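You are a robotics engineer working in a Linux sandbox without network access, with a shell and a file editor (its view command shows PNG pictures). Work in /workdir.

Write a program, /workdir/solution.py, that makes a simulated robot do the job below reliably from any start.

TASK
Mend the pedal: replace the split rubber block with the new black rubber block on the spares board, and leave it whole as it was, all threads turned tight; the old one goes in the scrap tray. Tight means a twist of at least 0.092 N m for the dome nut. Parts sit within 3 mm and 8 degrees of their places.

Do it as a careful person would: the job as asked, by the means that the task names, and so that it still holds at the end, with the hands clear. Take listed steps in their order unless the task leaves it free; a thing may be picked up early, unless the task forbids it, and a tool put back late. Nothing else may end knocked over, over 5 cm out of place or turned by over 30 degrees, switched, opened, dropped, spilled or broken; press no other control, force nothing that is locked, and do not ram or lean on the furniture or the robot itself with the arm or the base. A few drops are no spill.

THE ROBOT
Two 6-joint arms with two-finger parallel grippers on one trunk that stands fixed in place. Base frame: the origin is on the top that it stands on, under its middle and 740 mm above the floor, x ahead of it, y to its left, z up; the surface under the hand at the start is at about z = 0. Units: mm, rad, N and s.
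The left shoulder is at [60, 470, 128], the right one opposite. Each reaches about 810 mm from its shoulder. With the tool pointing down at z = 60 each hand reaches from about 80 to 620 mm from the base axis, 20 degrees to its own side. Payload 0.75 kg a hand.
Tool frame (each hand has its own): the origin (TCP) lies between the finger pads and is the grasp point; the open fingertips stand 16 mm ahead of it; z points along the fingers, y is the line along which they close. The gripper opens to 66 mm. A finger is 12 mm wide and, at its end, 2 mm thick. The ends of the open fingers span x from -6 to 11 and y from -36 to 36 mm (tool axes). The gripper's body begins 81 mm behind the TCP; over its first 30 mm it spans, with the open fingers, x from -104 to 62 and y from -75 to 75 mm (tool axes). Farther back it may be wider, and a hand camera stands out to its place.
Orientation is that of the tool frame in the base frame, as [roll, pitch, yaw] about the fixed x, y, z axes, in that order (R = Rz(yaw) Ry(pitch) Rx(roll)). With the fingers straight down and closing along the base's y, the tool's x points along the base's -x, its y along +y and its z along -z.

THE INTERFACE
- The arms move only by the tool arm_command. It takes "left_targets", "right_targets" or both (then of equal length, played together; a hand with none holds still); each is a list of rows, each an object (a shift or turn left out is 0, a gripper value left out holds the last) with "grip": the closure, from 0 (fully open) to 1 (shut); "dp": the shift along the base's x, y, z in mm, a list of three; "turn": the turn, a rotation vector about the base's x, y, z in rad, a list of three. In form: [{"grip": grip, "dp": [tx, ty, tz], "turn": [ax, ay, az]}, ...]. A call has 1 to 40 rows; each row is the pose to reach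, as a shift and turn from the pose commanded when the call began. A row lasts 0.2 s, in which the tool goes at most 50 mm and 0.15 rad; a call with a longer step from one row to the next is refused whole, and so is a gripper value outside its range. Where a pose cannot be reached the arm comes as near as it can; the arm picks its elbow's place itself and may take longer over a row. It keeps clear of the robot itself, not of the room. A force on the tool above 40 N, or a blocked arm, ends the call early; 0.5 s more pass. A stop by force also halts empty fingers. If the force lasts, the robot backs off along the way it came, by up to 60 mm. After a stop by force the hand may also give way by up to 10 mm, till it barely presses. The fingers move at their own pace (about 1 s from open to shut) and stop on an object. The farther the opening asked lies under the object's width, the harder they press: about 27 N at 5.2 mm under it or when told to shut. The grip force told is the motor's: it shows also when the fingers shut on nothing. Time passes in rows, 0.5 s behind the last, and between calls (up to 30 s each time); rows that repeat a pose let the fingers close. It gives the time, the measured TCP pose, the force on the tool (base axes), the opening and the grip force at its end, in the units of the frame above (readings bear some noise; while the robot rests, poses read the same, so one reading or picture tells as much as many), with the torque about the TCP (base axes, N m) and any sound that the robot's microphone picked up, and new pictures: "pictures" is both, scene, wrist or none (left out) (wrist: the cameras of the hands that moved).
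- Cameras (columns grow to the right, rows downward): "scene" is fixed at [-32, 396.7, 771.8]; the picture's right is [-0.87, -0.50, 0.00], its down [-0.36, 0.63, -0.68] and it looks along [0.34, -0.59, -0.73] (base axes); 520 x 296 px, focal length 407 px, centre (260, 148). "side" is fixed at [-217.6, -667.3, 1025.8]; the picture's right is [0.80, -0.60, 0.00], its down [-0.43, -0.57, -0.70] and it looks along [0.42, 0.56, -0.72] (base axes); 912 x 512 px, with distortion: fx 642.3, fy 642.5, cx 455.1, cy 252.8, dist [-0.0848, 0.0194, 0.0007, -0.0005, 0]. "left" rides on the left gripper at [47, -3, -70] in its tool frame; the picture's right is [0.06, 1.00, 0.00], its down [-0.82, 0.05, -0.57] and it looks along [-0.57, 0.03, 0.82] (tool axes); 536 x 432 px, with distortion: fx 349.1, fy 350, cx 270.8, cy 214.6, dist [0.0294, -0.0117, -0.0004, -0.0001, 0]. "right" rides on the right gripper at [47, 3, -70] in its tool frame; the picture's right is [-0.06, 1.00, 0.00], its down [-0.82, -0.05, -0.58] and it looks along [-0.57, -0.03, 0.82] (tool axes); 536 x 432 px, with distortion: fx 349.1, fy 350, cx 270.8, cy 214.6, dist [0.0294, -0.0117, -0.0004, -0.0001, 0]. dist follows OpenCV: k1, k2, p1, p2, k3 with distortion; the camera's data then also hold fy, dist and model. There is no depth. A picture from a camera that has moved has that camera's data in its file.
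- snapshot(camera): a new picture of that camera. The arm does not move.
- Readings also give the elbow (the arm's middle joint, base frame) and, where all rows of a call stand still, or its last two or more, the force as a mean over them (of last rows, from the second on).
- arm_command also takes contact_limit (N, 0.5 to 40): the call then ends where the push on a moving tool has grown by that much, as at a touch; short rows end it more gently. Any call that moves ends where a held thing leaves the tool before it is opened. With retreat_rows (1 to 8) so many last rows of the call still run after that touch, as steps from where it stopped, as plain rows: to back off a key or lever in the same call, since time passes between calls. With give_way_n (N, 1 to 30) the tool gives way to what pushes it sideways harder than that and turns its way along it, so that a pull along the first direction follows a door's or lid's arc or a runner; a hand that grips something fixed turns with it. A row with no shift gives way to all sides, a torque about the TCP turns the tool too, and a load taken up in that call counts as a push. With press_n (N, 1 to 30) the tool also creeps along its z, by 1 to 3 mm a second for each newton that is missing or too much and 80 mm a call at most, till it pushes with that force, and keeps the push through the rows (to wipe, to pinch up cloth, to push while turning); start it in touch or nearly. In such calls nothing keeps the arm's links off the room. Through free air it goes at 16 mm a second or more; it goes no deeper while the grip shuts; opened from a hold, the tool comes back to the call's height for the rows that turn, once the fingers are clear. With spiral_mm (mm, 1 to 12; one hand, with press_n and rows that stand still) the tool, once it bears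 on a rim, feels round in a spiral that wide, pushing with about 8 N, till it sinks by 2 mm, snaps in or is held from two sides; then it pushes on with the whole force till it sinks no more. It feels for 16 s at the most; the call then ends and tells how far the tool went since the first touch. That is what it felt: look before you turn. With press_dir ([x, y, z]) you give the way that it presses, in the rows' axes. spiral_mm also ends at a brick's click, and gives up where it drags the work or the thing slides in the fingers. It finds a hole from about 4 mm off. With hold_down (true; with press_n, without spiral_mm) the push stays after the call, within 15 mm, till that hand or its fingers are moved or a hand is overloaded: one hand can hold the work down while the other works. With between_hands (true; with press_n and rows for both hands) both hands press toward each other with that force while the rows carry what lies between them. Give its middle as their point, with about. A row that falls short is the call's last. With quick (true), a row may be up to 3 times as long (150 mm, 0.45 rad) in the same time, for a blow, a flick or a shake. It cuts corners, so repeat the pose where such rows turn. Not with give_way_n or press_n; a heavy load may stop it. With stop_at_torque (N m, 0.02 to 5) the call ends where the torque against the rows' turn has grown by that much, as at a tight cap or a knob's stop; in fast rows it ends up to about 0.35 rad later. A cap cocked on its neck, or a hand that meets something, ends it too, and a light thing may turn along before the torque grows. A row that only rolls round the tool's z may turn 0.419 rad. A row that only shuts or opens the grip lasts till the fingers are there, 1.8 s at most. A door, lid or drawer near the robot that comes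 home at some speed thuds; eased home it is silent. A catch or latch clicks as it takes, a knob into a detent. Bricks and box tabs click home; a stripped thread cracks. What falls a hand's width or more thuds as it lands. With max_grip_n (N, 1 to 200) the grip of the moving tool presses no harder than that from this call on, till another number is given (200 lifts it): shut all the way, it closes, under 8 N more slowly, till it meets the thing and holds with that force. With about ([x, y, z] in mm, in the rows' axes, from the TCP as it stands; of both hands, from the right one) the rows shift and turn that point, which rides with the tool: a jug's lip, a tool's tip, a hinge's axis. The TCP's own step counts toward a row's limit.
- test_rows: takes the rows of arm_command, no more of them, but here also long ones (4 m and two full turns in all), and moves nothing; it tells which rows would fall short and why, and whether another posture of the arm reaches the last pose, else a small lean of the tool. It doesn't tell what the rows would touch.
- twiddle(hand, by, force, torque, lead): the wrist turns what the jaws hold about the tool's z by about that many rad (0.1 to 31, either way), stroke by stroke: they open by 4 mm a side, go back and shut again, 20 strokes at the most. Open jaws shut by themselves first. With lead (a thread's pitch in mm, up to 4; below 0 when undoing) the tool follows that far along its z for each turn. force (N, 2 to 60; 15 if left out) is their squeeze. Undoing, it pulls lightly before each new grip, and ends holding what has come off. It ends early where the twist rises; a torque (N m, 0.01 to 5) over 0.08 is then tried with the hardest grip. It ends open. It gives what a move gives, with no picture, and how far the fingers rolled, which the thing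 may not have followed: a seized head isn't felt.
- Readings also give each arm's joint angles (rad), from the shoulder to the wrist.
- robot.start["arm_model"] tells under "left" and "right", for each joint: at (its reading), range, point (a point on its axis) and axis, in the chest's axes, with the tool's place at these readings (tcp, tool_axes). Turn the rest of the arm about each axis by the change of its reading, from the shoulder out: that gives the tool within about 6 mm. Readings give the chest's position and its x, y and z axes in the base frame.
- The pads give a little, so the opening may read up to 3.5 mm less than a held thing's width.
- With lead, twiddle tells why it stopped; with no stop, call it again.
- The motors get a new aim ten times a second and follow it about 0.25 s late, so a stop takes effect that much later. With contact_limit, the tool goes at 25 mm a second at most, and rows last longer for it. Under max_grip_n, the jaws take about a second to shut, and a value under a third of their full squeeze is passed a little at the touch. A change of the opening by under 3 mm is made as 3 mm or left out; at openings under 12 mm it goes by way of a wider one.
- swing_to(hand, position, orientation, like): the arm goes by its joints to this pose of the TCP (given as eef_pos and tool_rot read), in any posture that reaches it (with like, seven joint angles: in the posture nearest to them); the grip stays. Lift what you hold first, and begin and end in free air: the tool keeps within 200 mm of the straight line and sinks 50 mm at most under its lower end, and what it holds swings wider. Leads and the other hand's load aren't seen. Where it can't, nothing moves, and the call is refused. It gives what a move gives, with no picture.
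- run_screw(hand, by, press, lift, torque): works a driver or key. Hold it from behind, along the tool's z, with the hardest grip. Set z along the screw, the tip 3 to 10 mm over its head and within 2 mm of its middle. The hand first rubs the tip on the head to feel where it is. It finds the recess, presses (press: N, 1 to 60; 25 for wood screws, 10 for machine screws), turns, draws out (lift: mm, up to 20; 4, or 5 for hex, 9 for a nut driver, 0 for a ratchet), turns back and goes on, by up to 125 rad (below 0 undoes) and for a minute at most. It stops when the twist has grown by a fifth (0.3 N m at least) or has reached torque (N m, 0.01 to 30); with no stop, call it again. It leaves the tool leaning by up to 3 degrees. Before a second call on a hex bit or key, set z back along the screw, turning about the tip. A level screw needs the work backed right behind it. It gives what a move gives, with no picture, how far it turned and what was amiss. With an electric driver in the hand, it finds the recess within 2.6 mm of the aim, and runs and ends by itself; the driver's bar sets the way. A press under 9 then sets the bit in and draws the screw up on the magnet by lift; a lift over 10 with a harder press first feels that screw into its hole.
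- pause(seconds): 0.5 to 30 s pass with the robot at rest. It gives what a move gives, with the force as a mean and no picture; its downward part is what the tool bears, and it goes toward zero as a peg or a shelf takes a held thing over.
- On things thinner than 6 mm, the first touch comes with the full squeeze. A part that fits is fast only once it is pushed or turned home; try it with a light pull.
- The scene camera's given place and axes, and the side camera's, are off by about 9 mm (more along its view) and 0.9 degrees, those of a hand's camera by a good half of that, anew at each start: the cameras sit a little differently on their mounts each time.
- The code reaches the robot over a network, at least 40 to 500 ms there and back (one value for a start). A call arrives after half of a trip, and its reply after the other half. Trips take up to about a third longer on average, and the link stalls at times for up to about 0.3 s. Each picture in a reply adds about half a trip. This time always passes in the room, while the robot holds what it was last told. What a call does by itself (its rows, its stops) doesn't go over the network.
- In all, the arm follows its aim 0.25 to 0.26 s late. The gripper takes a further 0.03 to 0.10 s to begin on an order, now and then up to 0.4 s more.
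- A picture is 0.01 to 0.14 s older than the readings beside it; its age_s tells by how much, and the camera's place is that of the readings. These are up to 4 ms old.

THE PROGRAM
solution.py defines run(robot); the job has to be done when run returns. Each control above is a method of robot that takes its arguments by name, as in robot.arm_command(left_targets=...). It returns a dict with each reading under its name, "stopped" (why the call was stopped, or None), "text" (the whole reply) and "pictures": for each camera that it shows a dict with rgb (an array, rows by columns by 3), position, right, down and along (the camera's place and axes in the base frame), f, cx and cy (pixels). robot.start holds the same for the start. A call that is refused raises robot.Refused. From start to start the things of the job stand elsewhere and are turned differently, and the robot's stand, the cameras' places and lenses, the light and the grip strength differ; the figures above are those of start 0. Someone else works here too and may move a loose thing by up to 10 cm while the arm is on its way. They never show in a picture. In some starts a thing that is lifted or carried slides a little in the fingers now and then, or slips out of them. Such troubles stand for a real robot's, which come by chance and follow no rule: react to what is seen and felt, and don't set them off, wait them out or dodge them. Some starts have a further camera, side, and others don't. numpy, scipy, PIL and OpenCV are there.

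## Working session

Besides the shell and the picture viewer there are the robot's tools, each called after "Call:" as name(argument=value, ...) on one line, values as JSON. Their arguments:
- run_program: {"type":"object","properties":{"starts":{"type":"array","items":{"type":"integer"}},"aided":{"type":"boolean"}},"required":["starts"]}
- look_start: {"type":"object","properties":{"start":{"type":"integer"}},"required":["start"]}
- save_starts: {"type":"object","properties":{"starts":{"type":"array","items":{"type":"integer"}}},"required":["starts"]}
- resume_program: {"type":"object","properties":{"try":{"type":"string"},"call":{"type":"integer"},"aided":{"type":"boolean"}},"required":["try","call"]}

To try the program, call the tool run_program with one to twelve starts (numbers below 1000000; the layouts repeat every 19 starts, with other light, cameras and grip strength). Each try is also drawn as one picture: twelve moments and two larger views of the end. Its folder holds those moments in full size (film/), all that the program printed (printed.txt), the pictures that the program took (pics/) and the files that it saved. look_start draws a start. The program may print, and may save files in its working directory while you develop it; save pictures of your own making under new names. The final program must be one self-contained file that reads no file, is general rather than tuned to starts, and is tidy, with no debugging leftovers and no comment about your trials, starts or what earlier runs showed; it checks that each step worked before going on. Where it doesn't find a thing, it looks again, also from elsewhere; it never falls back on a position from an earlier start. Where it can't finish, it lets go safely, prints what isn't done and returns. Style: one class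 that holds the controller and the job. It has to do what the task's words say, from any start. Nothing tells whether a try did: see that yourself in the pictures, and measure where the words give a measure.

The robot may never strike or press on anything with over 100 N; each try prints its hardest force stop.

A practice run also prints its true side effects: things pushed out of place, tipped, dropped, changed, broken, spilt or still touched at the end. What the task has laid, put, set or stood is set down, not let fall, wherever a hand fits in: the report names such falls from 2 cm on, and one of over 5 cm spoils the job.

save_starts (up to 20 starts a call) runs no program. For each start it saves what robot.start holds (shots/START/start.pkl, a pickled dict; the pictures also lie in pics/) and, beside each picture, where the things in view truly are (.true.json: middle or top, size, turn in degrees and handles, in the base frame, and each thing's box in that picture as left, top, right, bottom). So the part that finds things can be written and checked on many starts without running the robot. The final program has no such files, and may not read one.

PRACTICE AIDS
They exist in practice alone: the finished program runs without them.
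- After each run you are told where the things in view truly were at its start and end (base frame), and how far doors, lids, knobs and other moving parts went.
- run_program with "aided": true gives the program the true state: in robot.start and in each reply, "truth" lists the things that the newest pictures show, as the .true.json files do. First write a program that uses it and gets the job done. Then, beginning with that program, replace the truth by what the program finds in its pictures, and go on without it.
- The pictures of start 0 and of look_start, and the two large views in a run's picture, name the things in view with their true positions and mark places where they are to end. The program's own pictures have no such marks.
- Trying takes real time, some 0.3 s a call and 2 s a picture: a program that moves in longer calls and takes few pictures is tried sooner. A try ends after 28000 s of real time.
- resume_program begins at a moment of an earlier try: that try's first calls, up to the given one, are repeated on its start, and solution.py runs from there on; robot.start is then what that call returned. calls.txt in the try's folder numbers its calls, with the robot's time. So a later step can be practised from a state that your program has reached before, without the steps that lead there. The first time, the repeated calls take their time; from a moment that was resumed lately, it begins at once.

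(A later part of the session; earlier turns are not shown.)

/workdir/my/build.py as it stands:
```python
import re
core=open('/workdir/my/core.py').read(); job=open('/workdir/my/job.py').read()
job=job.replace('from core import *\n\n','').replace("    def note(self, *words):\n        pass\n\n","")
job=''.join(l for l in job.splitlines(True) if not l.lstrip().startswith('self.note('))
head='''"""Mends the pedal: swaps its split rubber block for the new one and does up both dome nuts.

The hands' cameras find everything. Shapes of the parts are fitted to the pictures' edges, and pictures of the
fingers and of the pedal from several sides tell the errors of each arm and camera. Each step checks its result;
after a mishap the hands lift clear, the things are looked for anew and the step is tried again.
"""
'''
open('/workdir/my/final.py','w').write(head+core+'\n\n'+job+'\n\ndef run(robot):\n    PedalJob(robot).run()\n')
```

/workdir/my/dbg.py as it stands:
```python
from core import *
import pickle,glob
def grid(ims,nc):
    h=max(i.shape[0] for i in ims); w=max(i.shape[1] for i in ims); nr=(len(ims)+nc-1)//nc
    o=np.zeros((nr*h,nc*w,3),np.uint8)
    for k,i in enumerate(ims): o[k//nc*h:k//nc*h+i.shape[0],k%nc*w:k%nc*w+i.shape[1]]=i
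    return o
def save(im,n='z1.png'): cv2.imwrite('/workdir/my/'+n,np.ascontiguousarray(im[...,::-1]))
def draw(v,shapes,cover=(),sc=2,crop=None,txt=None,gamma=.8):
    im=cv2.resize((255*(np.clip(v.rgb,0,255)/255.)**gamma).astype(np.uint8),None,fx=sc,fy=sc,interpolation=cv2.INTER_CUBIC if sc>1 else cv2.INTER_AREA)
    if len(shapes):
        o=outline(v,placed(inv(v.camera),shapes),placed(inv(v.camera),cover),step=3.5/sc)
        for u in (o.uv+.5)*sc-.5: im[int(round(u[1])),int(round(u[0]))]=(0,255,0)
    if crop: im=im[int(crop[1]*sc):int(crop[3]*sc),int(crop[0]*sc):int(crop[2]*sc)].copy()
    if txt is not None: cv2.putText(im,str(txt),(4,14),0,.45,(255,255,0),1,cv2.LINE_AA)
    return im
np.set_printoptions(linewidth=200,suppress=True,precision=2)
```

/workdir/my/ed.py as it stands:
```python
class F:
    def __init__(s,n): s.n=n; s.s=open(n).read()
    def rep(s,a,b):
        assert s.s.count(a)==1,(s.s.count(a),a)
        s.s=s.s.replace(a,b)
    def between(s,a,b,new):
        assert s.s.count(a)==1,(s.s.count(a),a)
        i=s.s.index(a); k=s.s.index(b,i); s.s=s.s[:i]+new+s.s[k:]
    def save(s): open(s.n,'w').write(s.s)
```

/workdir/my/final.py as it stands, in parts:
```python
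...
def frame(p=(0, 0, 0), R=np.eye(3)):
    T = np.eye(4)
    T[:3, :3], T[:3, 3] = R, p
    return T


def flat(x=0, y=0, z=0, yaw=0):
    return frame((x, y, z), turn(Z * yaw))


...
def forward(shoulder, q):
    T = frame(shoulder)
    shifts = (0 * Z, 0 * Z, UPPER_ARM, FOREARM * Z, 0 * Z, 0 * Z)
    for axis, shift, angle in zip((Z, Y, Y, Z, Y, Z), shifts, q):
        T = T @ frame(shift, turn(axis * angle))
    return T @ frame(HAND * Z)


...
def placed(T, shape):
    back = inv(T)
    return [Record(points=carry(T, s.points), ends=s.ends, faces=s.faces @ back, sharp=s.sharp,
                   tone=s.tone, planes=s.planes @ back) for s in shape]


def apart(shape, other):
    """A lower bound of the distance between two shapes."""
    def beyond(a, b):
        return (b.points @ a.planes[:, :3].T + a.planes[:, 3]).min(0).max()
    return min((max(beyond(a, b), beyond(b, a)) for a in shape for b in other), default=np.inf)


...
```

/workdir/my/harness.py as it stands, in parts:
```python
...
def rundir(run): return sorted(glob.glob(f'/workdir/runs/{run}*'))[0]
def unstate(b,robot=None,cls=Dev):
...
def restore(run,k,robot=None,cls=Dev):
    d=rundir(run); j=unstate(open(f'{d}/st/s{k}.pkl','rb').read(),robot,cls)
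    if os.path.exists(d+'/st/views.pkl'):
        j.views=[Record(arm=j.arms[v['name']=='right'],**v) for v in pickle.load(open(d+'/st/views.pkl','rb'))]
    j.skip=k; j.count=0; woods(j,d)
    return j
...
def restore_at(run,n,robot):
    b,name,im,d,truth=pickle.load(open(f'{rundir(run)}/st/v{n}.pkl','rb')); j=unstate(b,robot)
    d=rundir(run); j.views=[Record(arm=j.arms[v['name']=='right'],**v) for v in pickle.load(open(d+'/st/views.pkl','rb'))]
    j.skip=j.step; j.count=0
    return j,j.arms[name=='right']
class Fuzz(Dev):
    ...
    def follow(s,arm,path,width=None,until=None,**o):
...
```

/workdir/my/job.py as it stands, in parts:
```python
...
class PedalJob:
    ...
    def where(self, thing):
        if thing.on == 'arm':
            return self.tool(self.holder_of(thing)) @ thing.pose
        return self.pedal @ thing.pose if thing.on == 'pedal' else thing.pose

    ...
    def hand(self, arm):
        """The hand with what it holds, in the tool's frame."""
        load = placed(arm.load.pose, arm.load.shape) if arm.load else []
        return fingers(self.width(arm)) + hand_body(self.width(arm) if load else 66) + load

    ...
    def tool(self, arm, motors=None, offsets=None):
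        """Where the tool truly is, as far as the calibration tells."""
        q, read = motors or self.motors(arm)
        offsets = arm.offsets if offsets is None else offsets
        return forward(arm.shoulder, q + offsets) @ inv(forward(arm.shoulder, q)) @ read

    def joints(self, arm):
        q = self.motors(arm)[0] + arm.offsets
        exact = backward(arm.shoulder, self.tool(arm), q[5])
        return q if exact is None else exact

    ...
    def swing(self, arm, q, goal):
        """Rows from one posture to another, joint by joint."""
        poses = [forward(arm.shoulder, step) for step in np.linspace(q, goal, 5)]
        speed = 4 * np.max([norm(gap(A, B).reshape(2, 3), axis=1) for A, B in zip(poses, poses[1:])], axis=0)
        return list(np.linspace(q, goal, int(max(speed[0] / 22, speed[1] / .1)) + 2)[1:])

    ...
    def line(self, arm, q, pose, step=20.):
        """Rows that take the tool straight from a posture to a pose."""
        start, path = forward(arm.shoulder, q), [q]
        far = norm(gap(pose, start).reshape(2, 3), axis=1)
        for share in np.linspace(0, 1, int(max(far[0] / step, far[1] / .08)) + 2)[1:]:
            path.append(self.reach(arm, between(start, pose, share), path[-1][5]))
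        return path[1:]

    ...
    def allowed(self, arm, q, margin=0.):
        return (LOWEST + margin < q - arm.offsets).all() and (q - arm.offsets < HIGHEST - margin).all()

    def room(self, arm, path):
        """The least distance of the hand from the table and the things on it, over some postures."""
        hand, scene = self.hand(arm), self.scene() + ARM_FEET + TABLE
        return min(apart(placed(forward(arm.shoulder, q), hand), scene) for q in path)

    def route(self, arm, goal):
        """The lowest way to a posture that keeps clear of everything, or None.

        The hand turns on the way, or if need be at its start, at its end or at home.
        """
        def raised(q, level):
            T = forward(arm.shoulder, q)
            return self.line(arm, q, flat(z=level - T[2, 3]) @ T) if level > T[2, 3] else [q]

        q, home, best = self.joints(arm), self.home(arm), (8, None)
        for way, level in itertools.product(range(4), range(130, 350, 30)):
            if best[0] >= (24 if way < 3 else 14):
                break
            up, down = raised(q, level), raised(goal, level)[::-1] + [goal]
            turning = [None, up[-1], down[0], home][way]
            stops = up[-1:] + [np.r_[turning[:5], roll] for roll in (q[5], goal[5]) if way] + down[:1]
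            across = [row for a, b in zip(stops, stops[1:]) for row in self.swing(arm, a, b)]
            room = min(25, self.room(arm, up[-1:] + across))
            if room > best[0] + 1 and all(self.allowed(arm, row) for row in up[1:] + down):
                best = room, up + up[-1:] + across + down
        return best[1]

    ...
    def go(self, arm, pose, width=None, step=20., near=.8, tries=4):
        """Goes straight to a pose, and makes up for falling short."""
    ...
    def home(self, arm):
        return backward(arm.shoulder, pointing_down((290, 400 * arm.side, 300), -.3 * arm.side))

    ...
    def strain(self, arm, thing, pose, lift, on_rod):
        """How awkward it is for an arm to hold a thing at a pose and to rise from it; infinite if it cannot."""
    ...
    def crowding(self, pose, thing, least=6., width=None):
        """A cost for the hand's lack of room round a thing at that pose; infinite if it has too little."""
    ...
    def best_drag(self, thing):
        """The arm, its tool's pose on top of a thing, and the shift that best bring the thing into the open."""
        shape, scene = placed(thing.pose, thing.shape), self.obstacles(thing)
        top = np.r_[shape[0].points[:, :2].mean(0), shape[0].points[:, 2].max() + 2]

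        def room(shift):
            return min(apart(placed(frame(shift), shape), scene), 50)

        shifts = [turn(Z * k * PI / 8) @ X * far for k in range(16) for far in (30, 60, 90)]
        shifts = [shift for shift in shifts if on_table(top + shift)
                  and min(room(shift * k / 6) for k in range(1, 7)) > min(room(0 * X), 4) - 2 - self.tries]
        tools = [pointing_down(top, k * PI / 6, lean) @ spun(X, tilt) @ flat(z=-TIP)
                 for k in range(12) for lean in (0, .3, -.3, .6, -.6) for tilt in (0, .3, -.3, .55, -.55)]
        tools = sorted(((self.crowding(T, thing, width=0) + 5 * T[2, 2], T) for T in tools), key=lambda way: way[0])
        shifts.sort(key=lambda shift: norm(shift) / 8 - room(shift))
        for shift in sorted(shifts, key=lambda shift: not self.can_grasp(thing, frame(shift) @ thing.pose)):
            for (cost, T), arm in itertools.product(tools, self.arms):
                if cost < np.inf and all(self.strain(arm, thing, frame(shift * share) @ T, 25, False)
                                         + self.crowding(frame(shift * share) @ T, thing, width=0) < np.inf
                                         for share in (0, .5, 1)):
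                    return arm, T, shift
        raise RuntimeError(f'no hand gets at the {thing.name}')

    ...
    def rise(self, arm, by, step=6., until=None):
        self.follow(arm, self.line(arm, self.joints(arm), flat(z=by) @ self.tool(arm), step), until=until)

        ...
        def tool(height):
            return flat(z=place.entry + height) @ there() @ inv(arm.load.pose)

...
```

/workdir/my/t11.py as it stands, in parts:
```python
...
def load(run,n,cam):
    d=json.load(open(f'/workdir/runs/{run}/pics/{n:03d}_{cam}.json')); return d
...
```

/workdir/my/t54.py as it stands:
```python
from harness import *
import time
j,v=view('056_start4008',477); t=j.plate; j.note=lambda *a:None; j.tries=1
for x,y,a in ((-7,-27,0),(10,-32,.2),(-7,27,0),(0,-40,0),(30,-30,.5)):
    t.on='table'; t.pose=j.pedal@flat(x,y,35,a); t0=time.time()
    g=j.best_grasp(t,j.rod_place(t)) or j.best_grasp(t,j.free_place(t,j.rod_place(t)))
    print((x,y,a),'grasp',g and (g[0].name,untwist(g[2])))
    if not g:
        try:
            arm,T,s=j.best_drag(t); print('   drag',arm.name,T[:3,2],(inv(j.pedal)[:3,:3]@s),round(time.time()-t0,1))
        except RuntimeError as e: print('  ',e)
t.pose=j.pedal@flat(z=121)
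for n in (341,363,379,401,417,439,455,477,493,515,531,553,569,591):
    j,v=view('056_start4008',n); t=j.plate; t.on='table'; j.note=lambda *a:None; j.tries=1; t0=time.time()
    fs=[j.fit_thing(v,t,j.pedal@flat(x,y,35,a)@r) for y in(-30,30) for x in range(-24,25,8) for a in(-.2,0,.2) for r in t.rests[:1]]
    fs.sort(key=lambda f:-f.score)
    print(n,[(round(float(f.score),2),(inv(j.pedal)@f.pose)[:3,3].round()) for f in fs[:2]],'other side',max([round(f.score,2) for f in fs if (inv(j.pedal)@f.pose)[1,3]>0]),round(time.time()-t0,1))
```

```bash
cd /workdir; python - <<'E'
L=open('runs/058_start4008/log.txt').read().split('\n'); best=None
for l in L:
    if l.startswith('    fit end plate'):
        if best is None or float(l.split()[3])>float(best.split()[3]): best=l
        continue
    if best: print(best[:110]); best=None
    if l.startswith('    go') or 'snapshot' in l: continue
    print(l[:125])
E
```

```text
STEP 8 put_on ['end plate'] after call 335 t 611.9
#336 arm l r5  t 614.0 p [327.8, 117.7, 242.9] F [1.3, -3.9, 0.6] Tz 0.02 w 66.1 g 0.1 q6 -0.162 
#338 arm l r8  t 617.3 p [357.8, 71.2, 195.4] F [-1.2, 2.9, -1.1] Tz -0.01 w 66.1 g 0.1 q6 -0.145 
    pedal 0.69 321 [-0.24 -0.45 -0.71  0.14  0.02  0.15]
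    fit end plate 0.29 208 0.92 [ 0.57  0.64 -1.59  0.17  0.15 -0.35] 1.0
#340 arm l r7  t 620.2 p [335.4, 102.1, 169.4] F [2.8, -3.2, 1.5] Tz 0.0 w 66.1 g 0.0 q6 -0.159 
    fit end plate 0.53 79 1.0 [  3.07  -1.11  -0.01   0.01   0.   -11.76] 1.0
#342 arm l r18  t 629.4 p [318.4, 57.3, 105.8] F [0.7, -0.6, 1.3] Tz 0.02 w 66.1 g 0.0 q6 1.047 
    fit end plate 0.7 111 1.0 [-0.08 -0.22 -0.41 -0.06  0.05  0.24] 1.0
    drag left [-60.   0.   0.] [ 0.89 -0.17 -2.58]
#344 arm l r40  t 644.0 p [308.2, 60.2, 108.7] F [0.8, -1.0, 1.3] Tz 0.05 w 40.9 g 0.1 q6 -1.155 
#345 arm l r1  t 644.8 p [308.2, 60.4, 89.4] F [-0.1, -0.8, 1.7] Tz 0.05 w 40.9 g 0.0 q6 -1.117 
#346 arm l r1  t 645.6 p [309.3, 60.2, 89.6] F [-0.9, 3.6, -1.7] Tz -0.02 w 40.9 g 0.0 q6 -1.114 
    fit end plate 0.69 114 1.0 [ 0.16 -1.28  0.41 -0.02  0.02 -0.09] 1.0
#348 arm l r2  t 647.0 p [326.4, 56.9, 72.0] F [-0.1, 0.1, 1.1] Tz 0.07 w 40.9 g 0.1 q6 -1.101 
#349 arm l r1  t 647.8 p [325.2, 59.7, 71.1] F [-0.1, -0.7, 0.6] Tz -0.04 w 40.9 g 0.0 q6 -1.103 
    fit end plate 0.63 136 1.0 [-0.1  -0.05  0.08  0.01  0.01  0.33] 1.0
#351 arm l r1  t 649.4 p [324.8, 60.5, 70.4] F [0.3, -1.4, -1.1] Tz 0.06 w 0.0 g 19.2 q6 -1.11 
#352 arm l r4  t 650.7 p [339.8, 60.1, 53.6] F [-1.3, 3.2, 0.4] Tz 0.06 w 0.0 g 19.6 q6 -1.101 
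#353 arm l r1  t 651.5 p [342.0, 59.5, 52.7] F [-1.2, 1.9, 2.0] Tz 0.06 w 0.0 g 19.2 q6 -1.082 
#354 arm l r1  t 652.3 p [342.3, 59.3, 52.4] F [1.7, -3.3, 4.0] Tz 0.04 w 0.0 g 18.9 q6 -1.098 
#355 arm l r1  t 653.1 p [341.7, 59.5, 52.4] F [2.7, -5.7, 2.8] Tz -0.05 w 0.0 g 19.3 q6 -1.096 
#356 arm l r15  t 656.8 p [281.7, 62.0, 43.5] F [0.9, -2.3, -2.1] Tz -0.1 w 0.0 g 19.0 q6 -0.956 
#357 arm l r6  t 658.8 p [253.4, 59.6, 77.5] F [-0.5, 0.1, -1.1] Tz -0.04 w 0.0 g 19.7 q6 -0.983 
#358 arm l r25  t 665.3 p [260.2, 92.3, 105.9] F [1.1, -0.7, 1.8] Tz -0.02 w 65.5 g 0.1 q6 0.012 
    match 0.69 0.49 [320.91  14.56   0.  ] 1.0
    match 0.67 0.5 [318.68  18.56  10.7 ] -1.0
    fit end plate 0.23 132 0.86 [ 0.82 -4.49 -0.01  0.01 -0.01  3.27] -1.0
#360 arm l r25  t 674.3 p [269.5, 404.1, 302.3] F [1.7, -0.8, 0.4] Tz -0.02 w 65.5 g 0.1 q6 -0.047 
#361 arm l r6  t 676.1 p [265.1, 329.4, 312.1] F [-1.2, 1.2, -2.1] Tz 0.0 w 22.0 g 0.1 q6 -0.033 
#363 arm l r7  t 678.3 p [224.0, 240.4, 310.6] F [-0.6, 0.6, -2.8] Tz 0.01 w 65.8 g 0.2 q6 -0.044 
#365 arm l r9  t 680.9 p [104.6, 211.4, 312.6] F [0.6, -0.9, 0.3] Tz 0.0 w 65.8 g 0.1 q6 -0.033 
#367 arm l r11  t 683.9 p [243.2, 68.0, 309.5] F [-0.4, -0.9, 1.0] Tz -0.01 w 65.8 g 0.0 q6 -0.04 
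#369 arm l r24  t 689.6 p [271.4, 403.0, 301.5] F [0.7, -0.9, 1.3] Tz 0.04 w 65.8 g 0.0 q6 -0.035 
#370 arm r r5  t 691.2 p [285.7, -393.6, 300.3] F [-0.5, -0.4, -1.0] Tz 0.0 w 46.2 g 0.0 q6 0.056 
#371 arm r r6  t 693.0 p [277.4, -313.3, 305.6] F [-3.1, -1.9, -3.4] Tz -0.05 w 22.0 g 0.1 q6 0.058 
#373 arm r r7  t 695.2 p [228.4, -223.2, 307.6] F [-0.6, -1.4, -0.7] Tz 0.02 w 65.8 g 0.1 q6 0.063 
#375 arm r r9  t 697.7 p [100.0, -191.3, 307.0] F [1.0, 2.5, 3.0] Tz -0.01 w 65.8 g 0.1 q6 0.056 
#377 arm r r11  t 700.7 p [229.4, -62.6, 310.2] F [-0.8, -4.8, -2.9] Tz 0.0 w 65.8 g 0.2 q6 0.063 
#379 arm r r23  t 708.5 p [289.6, -393.6, 300.2] F [1.7, 0.9, 2.7] Tz -0.03 w 65.8 g 0.0 q6 0.051 
#380 arm l r24  t 713.9 p [290.5, 95.3, 109.7] F [-0.7, -0.3, 1.0] Tz 0.01 w 65.8 g 0.1 q6 -0.061 
    fit end plate 0.19 224 1.0 [-10.55   8.27  -0.66   0.06   0.02 -10.47] -1.0
#382 arm l r25  t 724.4 p [268.7, 403.1, 303.1] F [1.4, -1.2, 0.7] Tz 0.0 w 65.8 g 0.1 q6 -0.04 
#383 arm r r13  t 727.6 p [262.8, -330.3, 114.0] F [0.5, 0.8, 1.3] Tz -0.01 w 65.8 g 0.0 q6 0.124 
    TROUBLE the end plate is not to be seen
#385 pause {'seconds': 0.5}
#386 arm l r1  t 729.8 p [268.4, 403.3, 302.8] F [1.5, -0.4, -1.2] Tz 0.01 w 65.8 g 0.0 q6 -0.04 
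#387 swi l r0  t 730.5 p [268.3, 403.3, 302.9] F [0.3, -1.1, 0.9] Tz 0.0 w 65.8 g 0.1 q6 -0.04 
#388 arm r r1  t 731.3 p [262.7, -330.1, 112.4] F [0.9, 0.2, -0.2] Tz -0.01 w 65.8 g 0.2 q6 0.122 
#389 arm r r16  t 735.1 p [260.4, -330.6, 234.5] F [-1.4, -0.1, -1.9] Tz 0.01 w 65.8 g 0.0 q6 0.113 
#390 swi r r0  t 735.9 p [260.4, -330.5, 234.8] F [-0.3, 0.0, 1.6] Tz 0.02 w 65.8 g 0.0 q6 0.115 
#391 arm r r9  t 738.8 p [285.5, -393.3, 292.9] F [-0.3, -0.7, -2.6] Tz 0.03 w 65.8 g 0.0 q6 0.054 
#392 arm l r21  t 743.7 p [327.8, 117.6, 238.3] F [-0.3, 0.8, 0.0] Tz 0.03 w 65.8 g 0.1 q6 -0.159 
#394 arm l r10  t 747.7 p [250.4, 107.5, 137.8] F [1.0, -2.4, 0.8] Tz 0.01 w 65.8 g 0.0 q6 0.009 
    match 0.66 0.52 [320.43  15.32   0.  ] 1.0
    match 0.65 0.53 [318.29  19.29  10.7 ] -1.0
    fit end plate 0.24 84 0.89 [ 3.4  -4.79  0.03  0.01 -0.    4.42] 1.0
#396 arm l r23  t 756.3 p [269.0, 402.3, 302.5] F [1.4, -0.4, 0.2] Tz -0.01 w 65.8 g 0.0 q6 -0.035 
#397 arm l r6  t 758.1 p [265.4, 330.6, 311.8] F [-1.2, 1.9, -2.3] Tz 0.03 w 22.4 g 0.0 q6 -0.044 
#399 arm l r8  t 760.4 p [223.9, 242.0, 310.9] F [-1.7, 1.4, -2.2] Tz 0.02 w 66.1 g 0.0 q6 -0.033 
#401 arm l r9  t 763.1 p [104.6, 209.8, 312.6] F [0.2, 0.1, -0.3] Tz 0.0 w 66.1 g 0.0 q6 -0.044 
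#403 arm l r11  t 766.1 p [242.4, 68.4, 309.9] F [-1.6, 3.7, -3.0] Tz 0.0 w 66.1 g 0.2 q6 -0.028 
#405 arm l r24  t 771.7 p [271.7, 402.5, 301.2] F [2.1, -0.8, 1.5] Tz -0.02 w 66.1 g 0.0 q6 -0.047 
#406 arm r r5  t 773.3 p [285.9, -393.8, 296.3] F [-1.2, -0.1, -3.1] Tz 0.0 w 65.8 g 0.1 q6 0.054 
#407 arm r r6  t 775.1 p [276.7, -314.3, 310.1] F [-2.8, -1.6, -2.8] Tz -0.01 w 22.4 g 0.0 q6 0.061 
#409 arm r r7  t 777.3 p [228.2, -222.5, 306.8] F [-0.9, -1.8, -1.1] Tz 0.01 w 66.1 g 0.1 q6 0.056 
#411 arm r r9  t 779.9 p [100.8, -191.7, 307.4] F [0.6, 1.6, 1.8] Tz 0.01 w 66.1 g 0.0 q6 0.058 
#413 arm r r11  t 782.9 p [228.8, -61.1, 309.8] F [-2.6, -4.0, -2.5] Tz 0.0 w 66.1 g 0.1 q6 0.063 
#415 arm r r23  t 790.4 p [289.4, -393.9, 300.1] F [2.0, 0.7, 2.4] Tz 0.01 w 66.1 g 0.0 q6 0.052 
#416 arm l r22  t 795.5 p [279.7, 115.8, 150.5] F [-1.7, 2.7, 0.1] Tz 0.0 w 66.1 g 0.1 q6 -0.061 
    fit end plate 0.28 212 0.99 [-10.57   3.14   0.02  -0.03   0.01 -10.55] -1.0
#418 arm l r22  t 805.1 p [272.6, 401.8, 303.0] F [1.2, 0.2, 0.1] Tz 0.0 w 66.1 g 0.1 q6 -0.035 
#419 arm r r12  t 808.1 p [245.6, -341.3, 150.4] F [1.4, 0.9, 1.1] Tz -0.01 w 66.1 g 0.0 q6 0.127 
    TROUBLE the end plate is not to be seen
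#421 pause {'seconds': 0.5}
#422 arm l r1  t 810.2 p [272.3, 401.9, 302.8] F [-0.2, 0.1, 0.2] Tz 0.02 w 66.1 g 0.2 q6 -0.035 
#423 swi l r0  t 811.1 p [272.2, 401.8, 302.9] F [-0.5, 1.0, 1.5] Tz -0.03 w 66.1 g 0.0 q6 -0.035 
#424 arm r r1  t 811.9 p [245.2, -341.2, 149.9] F [2.1, 0.6, 0.3] Tz -0.04 w 66.1 g 0.1 q6 0.127 
#425 arm r r11  t 814.8 p [243.7, -342.0, 232.8] F [-0.3, 0.4, -2.0] Tz 0.01 w 66.1 g 0.0 q6 0.112 
#426 swi r r0  t 815.6 p [243.4, -342.2, 233.3] F [0.5, 0.2, 1.7] Tz 0.03 w 66.1 g 0.0 q6 0.112 
#427 arm r r9  t 818.6 p [285.5, -393.5, 294.4] F [-1.8, -1.4, -1.7] Tz 0.0 w 66.1 g 0.1 q6 0.056 
#428 arm l r21  t 823.4 p [328.7, 116.3, 238.4] F [-0.1, 0.5, -0.4] Tz 0.01 w 66.1 g 0.1 q6 -0.155 
#430 arm l r11  t 827.9 p [278.3, 61.4, 115.0] F [-0.2, -0.4, 0.1] Tz -0.02 w 66.1 g 0.1 q6 0.003 
    fit end plate 0.15 195 1.0 [-4.55  0.13  0.95 -1.1  -0.59  4.74] 1.0
#432 arm l r28  t 838.3 p [268.4, 403.4, 301.8] F [0.5, -0.9, 1.0] Tz 0.01 w 66.1 g 0.1 q6 -0.045 
#433 arm l r6  t 840.0 p [265.0, 330.0, 312.2] F [-1.7, 1.7, -1.8] Tz 0.02 w 21.7 g 0.2 q6 -0.035 
#435 arm l r7  t 842.2 p [224.3, 241.7, 310.3] F [-0.7, 1.1, -1.9] Tz 0.0 w 66.1 g 0.1 q6 -0.04 
#437 arm l r9  t 844.9 p [103.6, 210.1, 313.5] F [1.2, -0.9, 0.1] Tz 0.0 w 66.1 g 0.0 q6 -0.033 
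#439 arm l r11  t 847.9 p [243.7, 68.7, 310.6] F [-1.9, 4.9, -4.3] Tz 0.0 w 66.1 g 0.0 q6 -0.044 
#441 arm l r24  t 853.5 p [271.0, 403.5, 299.4] F [0.9, -1.1, 2.3] Tz -0.01 w 66.1 g 0.0 q6 -0.044 
#442 arm r r5  t 855.1 p [286.4, -393.8, 296.7] F [-0.3, -0.4, -1.4] Tz 0.01 w 66.1 g 0.1 q6 0.056 
#443 arm r r6  t 856.9 p [276.5, -314.4, 309.2] F [-2.6, -1.9, -3.3] Tz -0.03 w 22.0 g 0.1 q6 0.058 
#445 arm r r7  t 859.1 p [227.0, -223.1, 306.8] F [-0.9, -2.2, -3.1] Tz -0.03 w 66.1 g 0.1 q6 0.058 
#447 arm r r9  t 861.7 p [101.2, -191.4, 308.3] F [1.0, 3.4, 3.2] Tz -0.03 w 66.1 g 0.1 q6 0.056 
#449 arm r r11  t 864.7 p [228.8, -60.5, 309.3] F [-2.1, -5.4, -5.1] Tz 0.04 w 66.1 g 0.0 q6 0.065 
#451 arm r r23  t 872.4 p [287.9, -393.7, 299.1] F [2.4, 0.9, 2.0] Tz -0.03 w 66.1 g 0.1 q6 0.051 
#452 arm l r25  t 878.0 p [302.2, 75.3, 168.9] F [-1.7, 2.3, -1.2] Tz 0.03 w 66.1 g 0.2 q6 -0.049 
    fit end plate 0.33 207 1.0 [-8.98  4.4   0.38 -0.24 -1.09 11.29] -1.0
#454 arm l r25  t 888.0 p [272.5, 402.0, 302.4] F [0.8, -1.1, 0.9] Tz 0.02 w 66.1 g 0.0 q6 -0.045 
#455 arm r r13  t 891.2 p [291.1, -314.0, 119.8] F [0.8, 0.9, 1.8] Tz -0.01 w 66.1 g 0.0 q6 0.096 
    TROUBLE the end plate is not to be seen
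#457 pause {'seconds': 0.5}
#458 arm l r1  t 893.3 p [272.1, 402.3, 302.2] F [0.0, -1.1, -0.1] Tz -0.01 w 66.1 g 0.1 q6 -0.045 
#459 swi l r0  t 894.1 p [272.0, 402.3, 302.2] F [-0.2, -0.1, 2.1] Tz 0.03 w 66.1 g 0.1 q6 -0.045 
#460 arm r r1  t 894.9 p [290.7, -314.2, 118.4] F [0.1, -0.6, -0.1] Tz -0.01 w 66.1 g 0.0 q6 0.096 
#461 arm r r15  t 898.5 p [290.0, -314.9, 234.1] F [-0.7, 0.0, -2.4] Tz 0.02 w 66.1 g 0.2 q6 0.103 
#462 swi r r0  t 899.3 p [289.8, -314.8, 234.6] F [-1.0, -1.2, 1.3] Tz 0.02 w 66.1 g 0.0 q6 0.105 
#463 arm r r9  t 902.2 p [287.7, -393.7, 291.3] F [0.6, 0.4, -1.1] Tz -0.02 w 66.1 g 0.1 q6 0.054 
#464 arm l r21  t 907.0 p [329.4, 117.0, 238.8] F [-2.0, 2.4, -1.7] Tz 0.01 w 66.1 g 0.2 q6 -0.161 
#466 arm l r10  t 911.0 p [273.0, 70.4, 159.4] F [-1.3, 3.2, -1.6] Tz 0.01 w 66.1 g 0.1 q6 0.0 
    fit end plate 0.35 176 1.0 [-5.86  1.28 -3.63 -2.73 -8.21  9.91] 1.0
#468 arm l r26  t 920.2 p [270.8, 402.9, 301.7] F [0.9, -0.1, 0.9] Tz 0.0 w 66.1 g 0.1 q6 -0.044 
#469 arm l r6  t 922.0 p [265.6, 329.6, 312.0] F [-1.2, 1.6, -2.5] Tz 0.02 w 22.4 g 0.0 q6 -0.03 
#471 arm l r7  t 924.2 p [223.9, 241.9, 310.8] F [-1.1, 1.5, -0.9] Tz 0.01 w 66.1 g 0.1 q6 -0.042 
#473 arm l r9  t 926.8 p [103.0, 210.9, 312.8] F [0.1, -1.1, 1.1] Tz 0.0 w 66.1 g 0.1 q6 -0.031 
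#475 arm l r11  t 929.8 p [243.5, 68.5, 309.9] F [-0.9, 0.9, 0.7] Tz 0.0 w 66.1 g 0.0 q6 -0.047 
#477 arm l r24  t 935.5 p [271.9, 403.9, 300.4] F [1.4, -0.7, 1.1] Tz 0.03 w 66.1 g 0.1 q6 -0.037 
#478 arm r r5  t 937.1 p [285.8, -394.1, 296.8] F [0.3, -0.2, -0.9] Tz 0.02 w 66.1 g 0.1 q6 0.056 
#479 arm r r6  t 938.9 p [276.2, -314.0, 310.5] F [-3.5, -1.2, -3.3] Tz 0.01 w 21.7 g 0.1 q6 0.061 
#481 arm r r7  t 941.1 p [227.8, -223.5, 306.7] F [-0.8, -1.5, -0.9] Tz 0.02 w 66.1 g 0.1 q6 0.054 
#483 arm r r9  t 943.8 p [99.8, -190.7, 307.5] F [0.2, 0.5, -0.3] Tz -0.02 w 66.1 g 0.0 q6 0.061 
#485 arm r r11  t 946.7 p [229.9, -60.5, 311.2] F [-3.1, -5.9, -5.1] Tz -0.03 w 66.1 g 0.0 q6 0.058 
#487 arm r r23  t 955.0 p [286.4, -394.2, 297.6] F [2.5, 1.1, 2.7] Tz 0.0 w 66.1 g 0.1 q6 0.054 
#488 arm l r25  t 960.6 p [274.3, 82.4, 110.3] F [-0.3, -0.9, 1.2] Tz 0.03 w 66.1 g 0.0 q6 0.553 
    match 0.83 0.36 [ 510.34 -349.17   10.7 ] -1.0
    match 0.58 0.62 [314.6   37.39  10.7 ] -1.0
    match 0.57 0.63 [315.41  35.5    0.  ] 1.0
    fit end plate 0.52 13 0.9 [-0.61  0.67  0.02  0.59 -0.78 -0.72] 1.0
#490 arm l r13  t 969.1 p [284.1, 76.2, 71.7] F [0.8, -0.1, 0.7] Tz -0.01 w 66.1 g 0.0 q6 0.918 
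    fit end plate 0.46 172 0.86 [2.34 0.7  1.19 2.22 9.02 1.9 ] 1.0
    drag right [-83.15 -34.44   0.  ] [-0.43 -0.43  1.53]
#492 arm l r26  t 979.1 p [270.6, 403.3, 301.2] F [1.6, -0.6, 0.8] Tz 0.0 w 66.1 g 0.0 q6 -0.038 
#493 arm r r36  t 987.5 p [269.3, 38.8, 62.3] F [0.3, 0.7, 1.4] Tz -0.05 w 40.9 g 0.0 q6 0.026 
#494 arm r r1  t 988.3 p [269.0, 39.2, 62.1] F [1.0, 2.7, -0.7] Tz -0.06 w 40.9 g 0.0 q6 0.033 
#495 arm r r1  t 989.0 p [268.8, 38.9, 63.2] F [1.0, -1.5, -1.7] Tz 0.03 w 40.9 g 0.1 q6 0.024 
#496 arm r r1  t 989.8 p [269.2, 39.7, 65.6] F [0.6, -0.4, -2.1] Tz 0.0 w 40.9 g 0.1 q6 0.023 
    fit end plate 0.53 151 0.64 [ 1.27  0.18 -1.64 -0.86 -3.21 -0.17] 1.0
#498 arm r r2  t 991.3 p [283.1, 44.3, 50.2] F [-0.2, 1.3, 1.3] Tz -0.04 w 40.9 g 0.0 q6 0.087 
#499 arm r r1  t 992.1 p [282.4, 41.3, 43.3] F [0.1, 1.0, 1.3] Tz 0.03 w 40.9 g 0.0 q6 0.077 
    fit end plate 0.46 177 0.63 [-0.26  1.33  0.64 -0.76  0.14 -0.87] 1.0
#501 arm r r1  t 993.2 p [282.3, 40.8, 42.0] F [1.4, 3.1, -0.2] Tz -0.02 w 0.0 g 19.7 q6 0.075 
#502 arm r r3  t 994.4 p [293.1, 42.4, 21.4] F [-1.8, -4.9, 0.6] Tz -0.03 w 0.0 g 19.1 q6 0.086 
#503 arm r r1  t 995.1 p [294.2, 43.4, 21.6] F [-2.8, -7.2, 0.0] Tz 0.04 w 0.0 g 19.2 q6 0.079 
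#504 arm r r1  t 995.9 p [294.8, 42.7, 23.2] F [-3.6, -5.3, -0.6] Tz 0.04 w 0.0 g 18.9 q6 0.072 
#505 arm r r1  t 996.7 p [295.8, 43.5, 23.2] F [-1.6, 1.3, 1.3] Tz 0.0 w 0.0 g 19.7 q6 0.073 
#506 arm r r21  t 1001.5 p [216.8, 6.2, 15.0] F [0.2, 5.5, 0.9] Tz -0.03 w 0.0 g 19.4 q6 0.304 
#507 arm r r6  t 1003.3 p [189.4, 4.7, 46.2] F [0.4, 0.0, -1.2] Tz 0.08 w 0.0 g 19.0 q6 0.283 
    TROUBLE the right hand has no free way
#508 pause {'seconds': 0.5}
#509 arm l r1  t 1008.8 p [269.6, 404.5, 301.4] F [0.8, -0.2, 0.5] Tz 0.02 w 66.1 g 0.0 q6 -0.04 
#510 swi l r0  t 1009.6 p [269.6, 404.5, 301.5] F [0.3, 0.5, 1.1] Tz -0.01 w 66.1 g 0.0 q6 -0.038 
#511 arm r r1  t 1010.9 p [188.8, 6.3, 50.0] F [-0.2, -2.0, -1.1] Tz 0.04 w 22.0 g 0.1 q6 0.281 
#512 arm r r24  t 1016.3 p [188.9, 6.0, 233.1] F [0.2, -5.1, -1.9] Tz 0.03 w 22.0 g 0.0 q6 -0.038 
#513 swi r r0  t 1017.1 p [188.5, 5.6, 231.7] F [0.3, 1.0, 1.2] Tz -0.05 w 22.0 g 0.0 q6 -0.042 
    TROUBLE the right hand has no free way
#514 pause {'seconds': 0.5}
#515 arm l r1  t 1022.4 p [269.3, 404.4, 300.0] F [-0.7, -0.9, -0.2] Tz 0.0 w 66.1 g 0.0 q6 -0.038 
#516 swi l r0  t 1023.1 p [269.3, 404.2, 300.0] F [-0.1, 0.1, 0.5] Tz 0.0 w 66.1 g 0.0 q6 -0.038 
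#517 arm r r1  t 1024.1 p [188.4, 5.7, 229.3] F [0.2, -1.4, 0.1] Tz -0.03 w 28.0 g 0.1 q6 -0.042 
#518 swi r r0  t 1024.9 p [188.3, 6.0, 227.3] F [0.1, 0.3, 1.2] Tz -0.01 w 28.0 g 0.1 q6 -0.042 
    TROUBLE the right hand has no free way
#519 pause {'seconds': 0.5}
#520 arm l r1  t 1030.2 p [269.3, 404.6, 299.0] F [0.0, -0.3, 0.3] Tz 0.01 w 66.1 g 0.0 q6 -0.038 
#521 swi l r0  t 1031.0 p [269.3, 404.6, 298.9] F [-0.2, 0.7, 3.1] Tz -0.02 w 66.1 g 0.0 q6 -0.038 
#522 arm r r1  t 1032.0 p [188.0, 5.8, 225.1] F [-0.5, -1.4, -0.1] Tz 0.0 w 33.9 g 0.2 q6 -0.042 
#523 swi r r0  t 1032.8 p [188.0, 6.1, 223.0] F [-1.0, -0.3, 1.6] Tz -0.02 w 33.9 g 0.0 q6 -0.042 
    TROUBLE the right hand has no free way
STEP 9 clear_off [] after call 523 t 1032.8
```

View /workdir/runs/058_start4008/film.png

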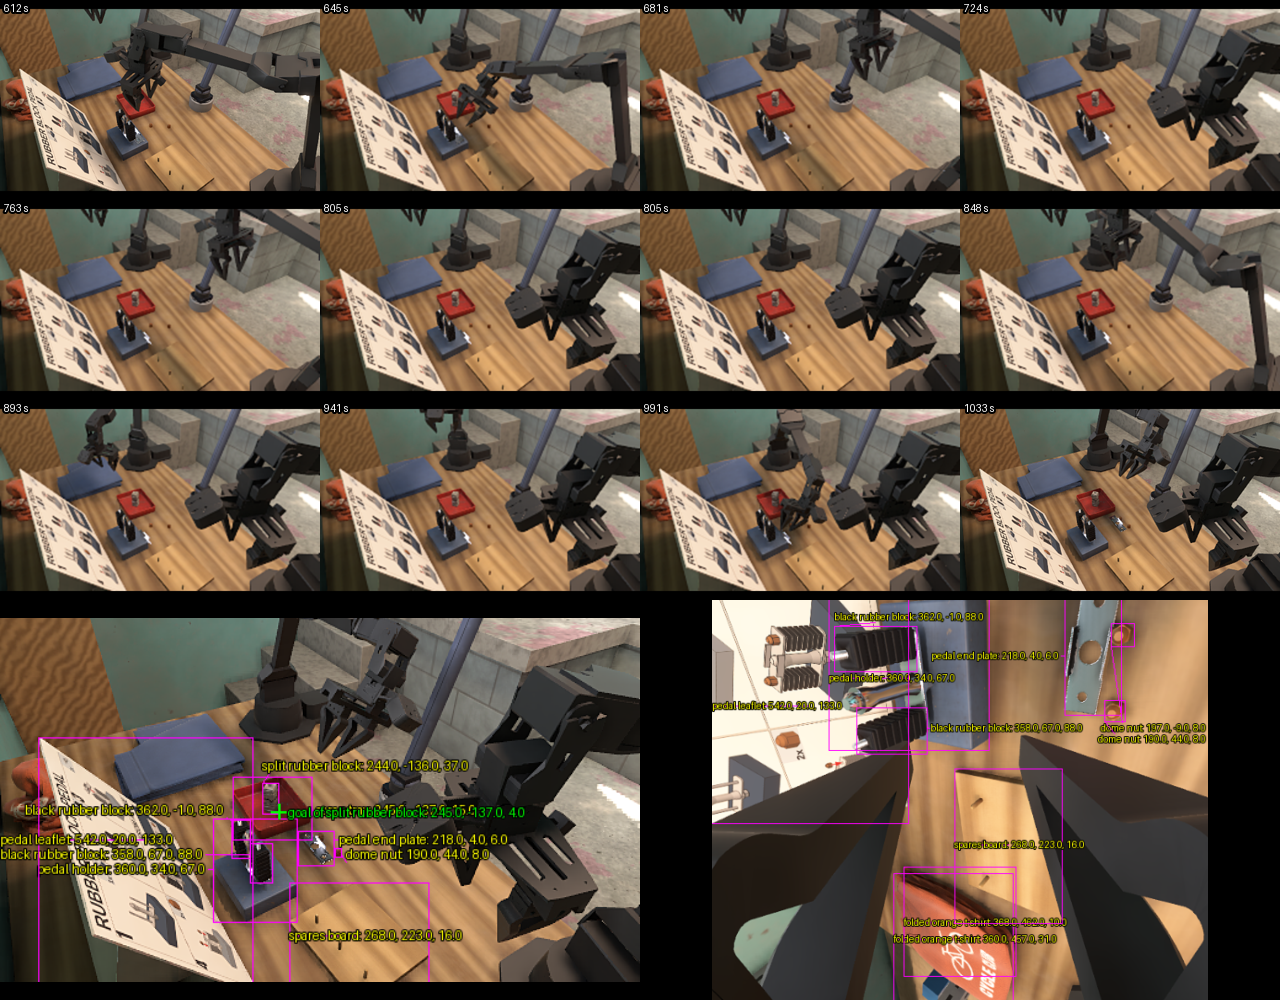

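```bash
cd /workdir/my; cat > t55.py <<'E'
from harness import *
j=unstate(open(rundir('058_start4008')+'/st/s9.pkl','rb').read()); arm=j.arms[1]
q=j.joints(arm); print(q,j.tool(arm)[:3,3],'room',j.room(arm,[q]),'allowed',j.allowed(arm,q),'home',j.home(arm),j.room(arm,[j.home(arm)]))
h=placed(j.tool(arm),j.hand(arm))
print('pole',apart(h,POLE),[ (t.name,round(apart(h,placed(j.where(t),t.shape)))) for t in j.things if t.on])
P=j.swing(arm,q,j.home(arm)); print([round(j.room(arm,[p])) for p in P])
print(j.route(arm,j.home(arm)) is not None)
P=j.line(arm,q,forward(arm.shoulder,j.home(arm))); print([round(j.room(arm,[p])) for p in P])
E
python t55.py
```

```text
[ 1.52  0.46  1.04 -0.6   1.65 -0.1 ] [198.85   5.21 224.03] room -0.6900990658273152 allowed True home [ 0.3  -0.36  1.7   0.    1.81 -0.  ] 116.99999999999989
pole -0.6900990658272868 [('holder', 168), ('end plate', 184), ('first dome nut', 185), ('second dome nut', 189), ('split block', 170), ('sound block', 172), ('new block', 172), ('scrap tray', 170), ('leaflet', 295), ('spares board', 188)]
[19, 38, 56, 73, 90, 106, 121, 134, 149, 162, 167, 179, 181, 175, 169, 165, 162, 159, 158, 158, 159, 150, 140, 131, 121, 116, 117]
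False
[6, 13, 20, 28, 40, 60, 80, 101, 123, 145, 168, 174, 171, 160, 149, 138, 129, 121, 114, 109, 112, 117]
```

```bash
cd /workdir/my; cat > /tmp/e.py <<'E'
from ed import F
f=F('job.py')
f.rep('''            room = min(25, self.room(arm, up[-1:] + across))
''','''            leaving = 10 if len(up) == 1 else 0  # a tight spot may always be left
            room = min(25, self.room(arm, across), max(self.room(arm, up[-1:]), leaving))
''')
f.rep('''                if cost < np.inf and all(self.strain(arm, thing, frame(shift * share) @ T, 25, False)
                                         + self.crowding(frame(shift * share) @ T, thing, width=0) < np.inf
                                         for share in (0, .5, 1)):
''','''                way = [frame(shift * share) @ T for share in (0, .5, 1)] + [frame(shift) @ T @ flat(z=-45)]
                if cost < np.inf and all(self.strain(arm, thing, pose, 25, False)
                                         + self.crowding(pose, thing, width=0) < np.inf for pose in way):
''')
f.save()
E
PYTHONPATH=. python /tmp/e.py && python build.py && awk 'length>120' final.py; python t55.py | sed -n 4p; python t54.py 2>&1 | head -10; tail -2 ../runs/058_start4008/calls.txt; ls ../runs/058_start4008/st | grep -v "^v[0-9]"; cat > ../solution.py <<'E'
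import sys; sys.path.insert(0,'/workdir/my')
from harness import *
def run(robot):
    j=restore('058_start4008',9,robot)
    j.views=[Record(arm=j.arms[v['name']=='right'],**v) for v in pickle.load(open(rundir('054_start4008')+'/st/views.pkl','rb'))]
    j.skip=8
    go(j)
E
```

```text
True
(-7, -27, 0) grasp None
   drag left [ 0.61  0.01 -0.79] [ -2.35 -59.95  -0.1 ] 6.2
(10, -32, 0.2) grasp None
   drag left [ 0.56 -0.   -0.83] [ -2.35 -59.95  -0.1 ] 5.9
(-7, 27, 0) grasp None
   no hand gets at the end plate
(0, -40, 0) grasp None
   drag right [ 0.52 -0.   -0.85] [ 20.77 -56.29  -0.03] 4.8
(30, -30, 0.5) grasp None
   drag left [ 0.56 -0.   -0.83] [-37.68 -81.73  -0.23] 5.2
522 1032.0 s arm_command
523 1032.8 s swing_to
s8.pkl
s9.pkl
```

Call:
resume_program(try="058_start4008", call=523)

```text
start 4008: the program ran to its end; ended at 1116 s after 41 calls; force stops 0; side effects: none; picture: runs/059_start4008/film.png
truly, at the start (base frame, mm): pedal holder middle [360.0, 34.0, 67.0], turned -87.0 degrees; black rubber block middle [358.0, 68.0, 88.0], turned -87.0 degrees; black rubber block middle [315.0, 190.0, 45.0], turned -128.0 degrees; pedal end plate middle [360.0, 34.0, 126.0], turned -87.0 degrees; dome nut middle [358.0, 68.0, 132.0], turned -87.0 degrees; dome nut middle [362.0, 0.0, 132.0], turned -87.0 degrees; split rubber block middle [362.0, 0.0, 88.0], turned -87.0 degrees; scrap tray top [245.0, -137.0, 4.0], turned -92.0 degrees; scrap tray middle [245.0, -137.0, 15.0], turned -92.0 degrees; spares board middle [268.0, 223.0, 16.0], turned -84.0 degrees; pedal leaflet middle [542.0, 20.0, 133.0], turned -89.0 degrees; folded orange t-shirt middle [360.0, 457.0, 31.0], turned -89.0 degrees; folded orange t-shirt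 middle [368.0, 462.0, 10.0], turned -91.0 degrees; folded blue shorts middle [361.0, -460.0, 24.0], turned -89.0 degrees
truly, at the end (base frame, mm): pedal holder middle [360.0, 34.0, 67.0], turned -87.0 degrees; black rubber block middle [358.0, 67.0, 88.0], turned -87.0 degrees; black rubber block middle [362.0, -1.0, 88.0], turned 3.0 degrees; pedal end plate middle [361.0, 33.0, 127.0], turned -87.0 degrees; dome nut middle [197.0, -9.0, 8.0], turned -179.0 degrees; dome nut middle [190.0, 44.0, 8.0], turned -44.0 degrees; split rubber block middle [244.0, -136.0, 37.0], turned 44.0 degrees; scrap tray top [245.0, -137.0, 4.0], turned -92.0 degrees; pedal leaflet middle [542.0, 20.0, 133.0], turned -89.0 degrees; spares board middle [268.0, 223.0, 16.0], turned -84.0 degrees; scrap tray middle [245.0, -137.0, 15.0], turned -92.0 degrees; folded blue shorts middle [361.0, -460.0, 24.0], turned -89.0 degrees; folded blue shorts middle [367.0, -454.0, 8.0], turned -91.0 degrees; folded orange t-shirt middle [360.0, 457.0, 31.0], turned -89.0 degrees; orange t-shirt middle [634.0, -355.0, 35.0], its own corners (two of the hem, then the upper outer ends) [[553.0, -350.0, 2.0], [629.0, -332.0, 1.0], [650.0, -453.0, 1.0], [573.0, -282.0, 3.0]], the middle of its top edge [726.0, -407.0, 2.0], 17% lying open
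```

```bash
cd /workdir; cat > solution.py <<'E'
import sys; sys.path.insert(0,'/workdir/my')
from harness import *
def run(robot):
    j,arm=restore_at('054_start4008',275,robot)
    j.follow(arm, j.line(arm, j.joints(arm), flat(z=-12) @ j.tool(arm), 2))
    j.follow(arm, [j.joints(arm)] * 2, until='', press_n=4, spiral_mm=3, press_dir=[0, 0, -1])
    j.rise(arm, 205-j.tool(arm)[2,3])
    j.stop=9
    go(j)
E
```

```text
(no output)
```

Call:
resume_program(try="054_start4008", call=275)

```text
start 4008: the program ran to its end; ended at 599 s after 56 calls; force stops 0; side effects: none; picture: runs/060_start4008/film.png
truly, at the start (base frame, mm): pedal holder middle [360.0, 34.0, 67.0], turned -87.0 degrees; black rubber block middle [358.0, 68.0, 88.0], turned -87.0 degrees; black rubber block middle [315.0, 190.0, 45.0], turned -128.0 degrees; pedal end plate middle [360.0, 34.0, 126.0], turned -87.0 degrees; dome nut middle [358.0, 68.0, 132.0], turned -87.0 degrees; dome nut middle [362.0, 0.0, 132.0], turned -87.0 degrees; split rubber block middle [362.0, 0.0, 88.0], turned -87.0 degrees; scrap tray top [245.0, -137.0, 4.0], turned -92.0 degrees; scrap tray middle [245.0, -137.0, 15.0], turned -92.0 degrees; spares board middle [268.0, 223.0, 16.0], turned -84.0 degrees; pedal leaflet middle [542.0, 20.0, 133.0], turned -89.0 degrees; folded orange t-shirt middle [360.0, 457.0, 31.0], turned -89.0 degrees; folded orange t-shirt middle [368.0, 462.0, 10.0], turned -91.0 degrees; folded blue shorts middle [361.0, -460.0, 24.0], turned -89.0 degrees
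truly, at the end (base frame, mm): pedal holder middle [360.0, 34.0, 67.0], turned -87.0 degrees; black rubber block middle [358.0, 68.0, 88.0], turned -87.0 degrees; black rubber block middle [362.0, -1.0, 88.0], turned 3.0 degrees; pedal end plate middle [360.0, 33.0, 127.0], turned -86.0 degrees; dome nut middle [249.0, 5.0, 8.0], turned -151.0 degrees; dome nut middle [190.0, 44.0, 8.0], turned -44.0 degrees; split rubber block middle [244.0, -136.0, 37.0], turned 44.0 degrees; scrap tray top [245.0, -137.0, 4.0], turned -92.0 degrees; pedal leaflet middle [542.0, 20.0, 133.0], turned -89.0 degrees; scrap tray middle [245.0, -137.0, 15.0], turned -92.0 degrees; spares board middle [268.0, 223.0, 16.0], turned -84.0 degrees; folded blue shorts middle [361.0, -460.0, 24.0], turned -89.0 degrees; folded blue shorts middle [367.0, -454.0, 8.0], turned -91.0 degrees; orange t-shirt middle [634.0, -355.0, 35.0], its own corners (two of the hem, then the upper outer ends) [[553.0, -350.0, 2.0], [629.0, -332.0, 1.0], [650.0, -453.0, 1.0], [573.0, -282.0, 3.0]], the middle of its top edge [726.0, -407.0, 2.0], 17% lying open
```

```bash
cd /workdir; cp my/old/final_049.py solution.py; head -4 runs/060_start4008/log.txt | cut -c1-260; grep -o "STEP.*\|lag.*\|TROUBLE.*" runs/060_start4008/log.txt | tr -s ' ' | paste -sd' ' | cut -c1-1500
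```

```text
#276 arm l r7  t 525.3 p [368.9, 14.1, 193.4] F [2.4, -3.8, 4.1] Tz 0.01 w 22.4 g 32.6 q6 2.487 
#277 arm l r2 {'press_n': 4, 'spiral_mm': 3, 'press_dir': [0, 0, -1]} t 532.1 p [368.8, 14.0, 121.5] F [0.2, -1.2, -1.4] Tz -0.03 w 22.4 g 33.1 q6 2.417 !! the left tool went since the first touch: [-0.2, 1.1, -71.9] / stopped in row 2 (left hand): it sank and
#278 arm l r15  t 535.7 p [370.3, 13.5, 203.2] F [-4.4, 5.1, -1.9] Tz 0.03 w 22.4 g 32.9 q6 2.482 
STEP 7 put_on ['new block'] after call 278 t 535.7
STEP 7 put_on ['new block'] after call 278 t 535.7 lag [ 4. -37. 27. 4. -6. 3.] lag [-5. 3. 10. 2. -4. -2.] lag [ -3. -3. 20. -2. -10. 3.] lag [ 4. -39. 26. -6. -14. 6.] lag [ 3. -39. 11. 2. -4. -0.] lag [ -2. -33. 11. -1. -5. -2.] lag [-4. -7. 11. 1. -4. 3.] lag [ 1. 1. 15. -0. -7. 6.] lag [ 6. -2. 28. -8. -15. 8.] lag [ 3. -2. 23. -2. -12. 6.] lag [-4. -2. 5. 3. -1. -5.] lag [-3. -7. 11. 1. -7. -1.] lag [-1. -1. 13. -3. -5. 5.] lag [ 2. 0. 13. -6. 1. 6.] lag [ 5. -2. 12. -3. -7. 1.] STEP 8 put_on ['end plate'] after call 304 t 561.0 lag [-13. -17. 46. 16. -81. -22.] lag [-12. 15. 34. 16. -74. -19.] lag [ -6. 12. 24. 15. -66. -16.] lag [ -6. 15. 35. 13. -78. -23.] lag [-14. 16. 31. 16. -80. -27.] lag [-14. 18. 23. 16. -79. -29.] lag [ 3. -93. 106. 1. -97. 4.] lag [ -2. -73. 147. 0. -122. 1.] lag [ -3. -105. 144. -0. -119. 0.] lag [ -3. -106. 132. -1. -111. 1.] lag [ -4. -58. 136. 5. -114. -6.] lag [ -5. -48. 116. 5. -100. -7.] STEP 9 fasten ['second dome nut'] after call 331 t 598.7
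```

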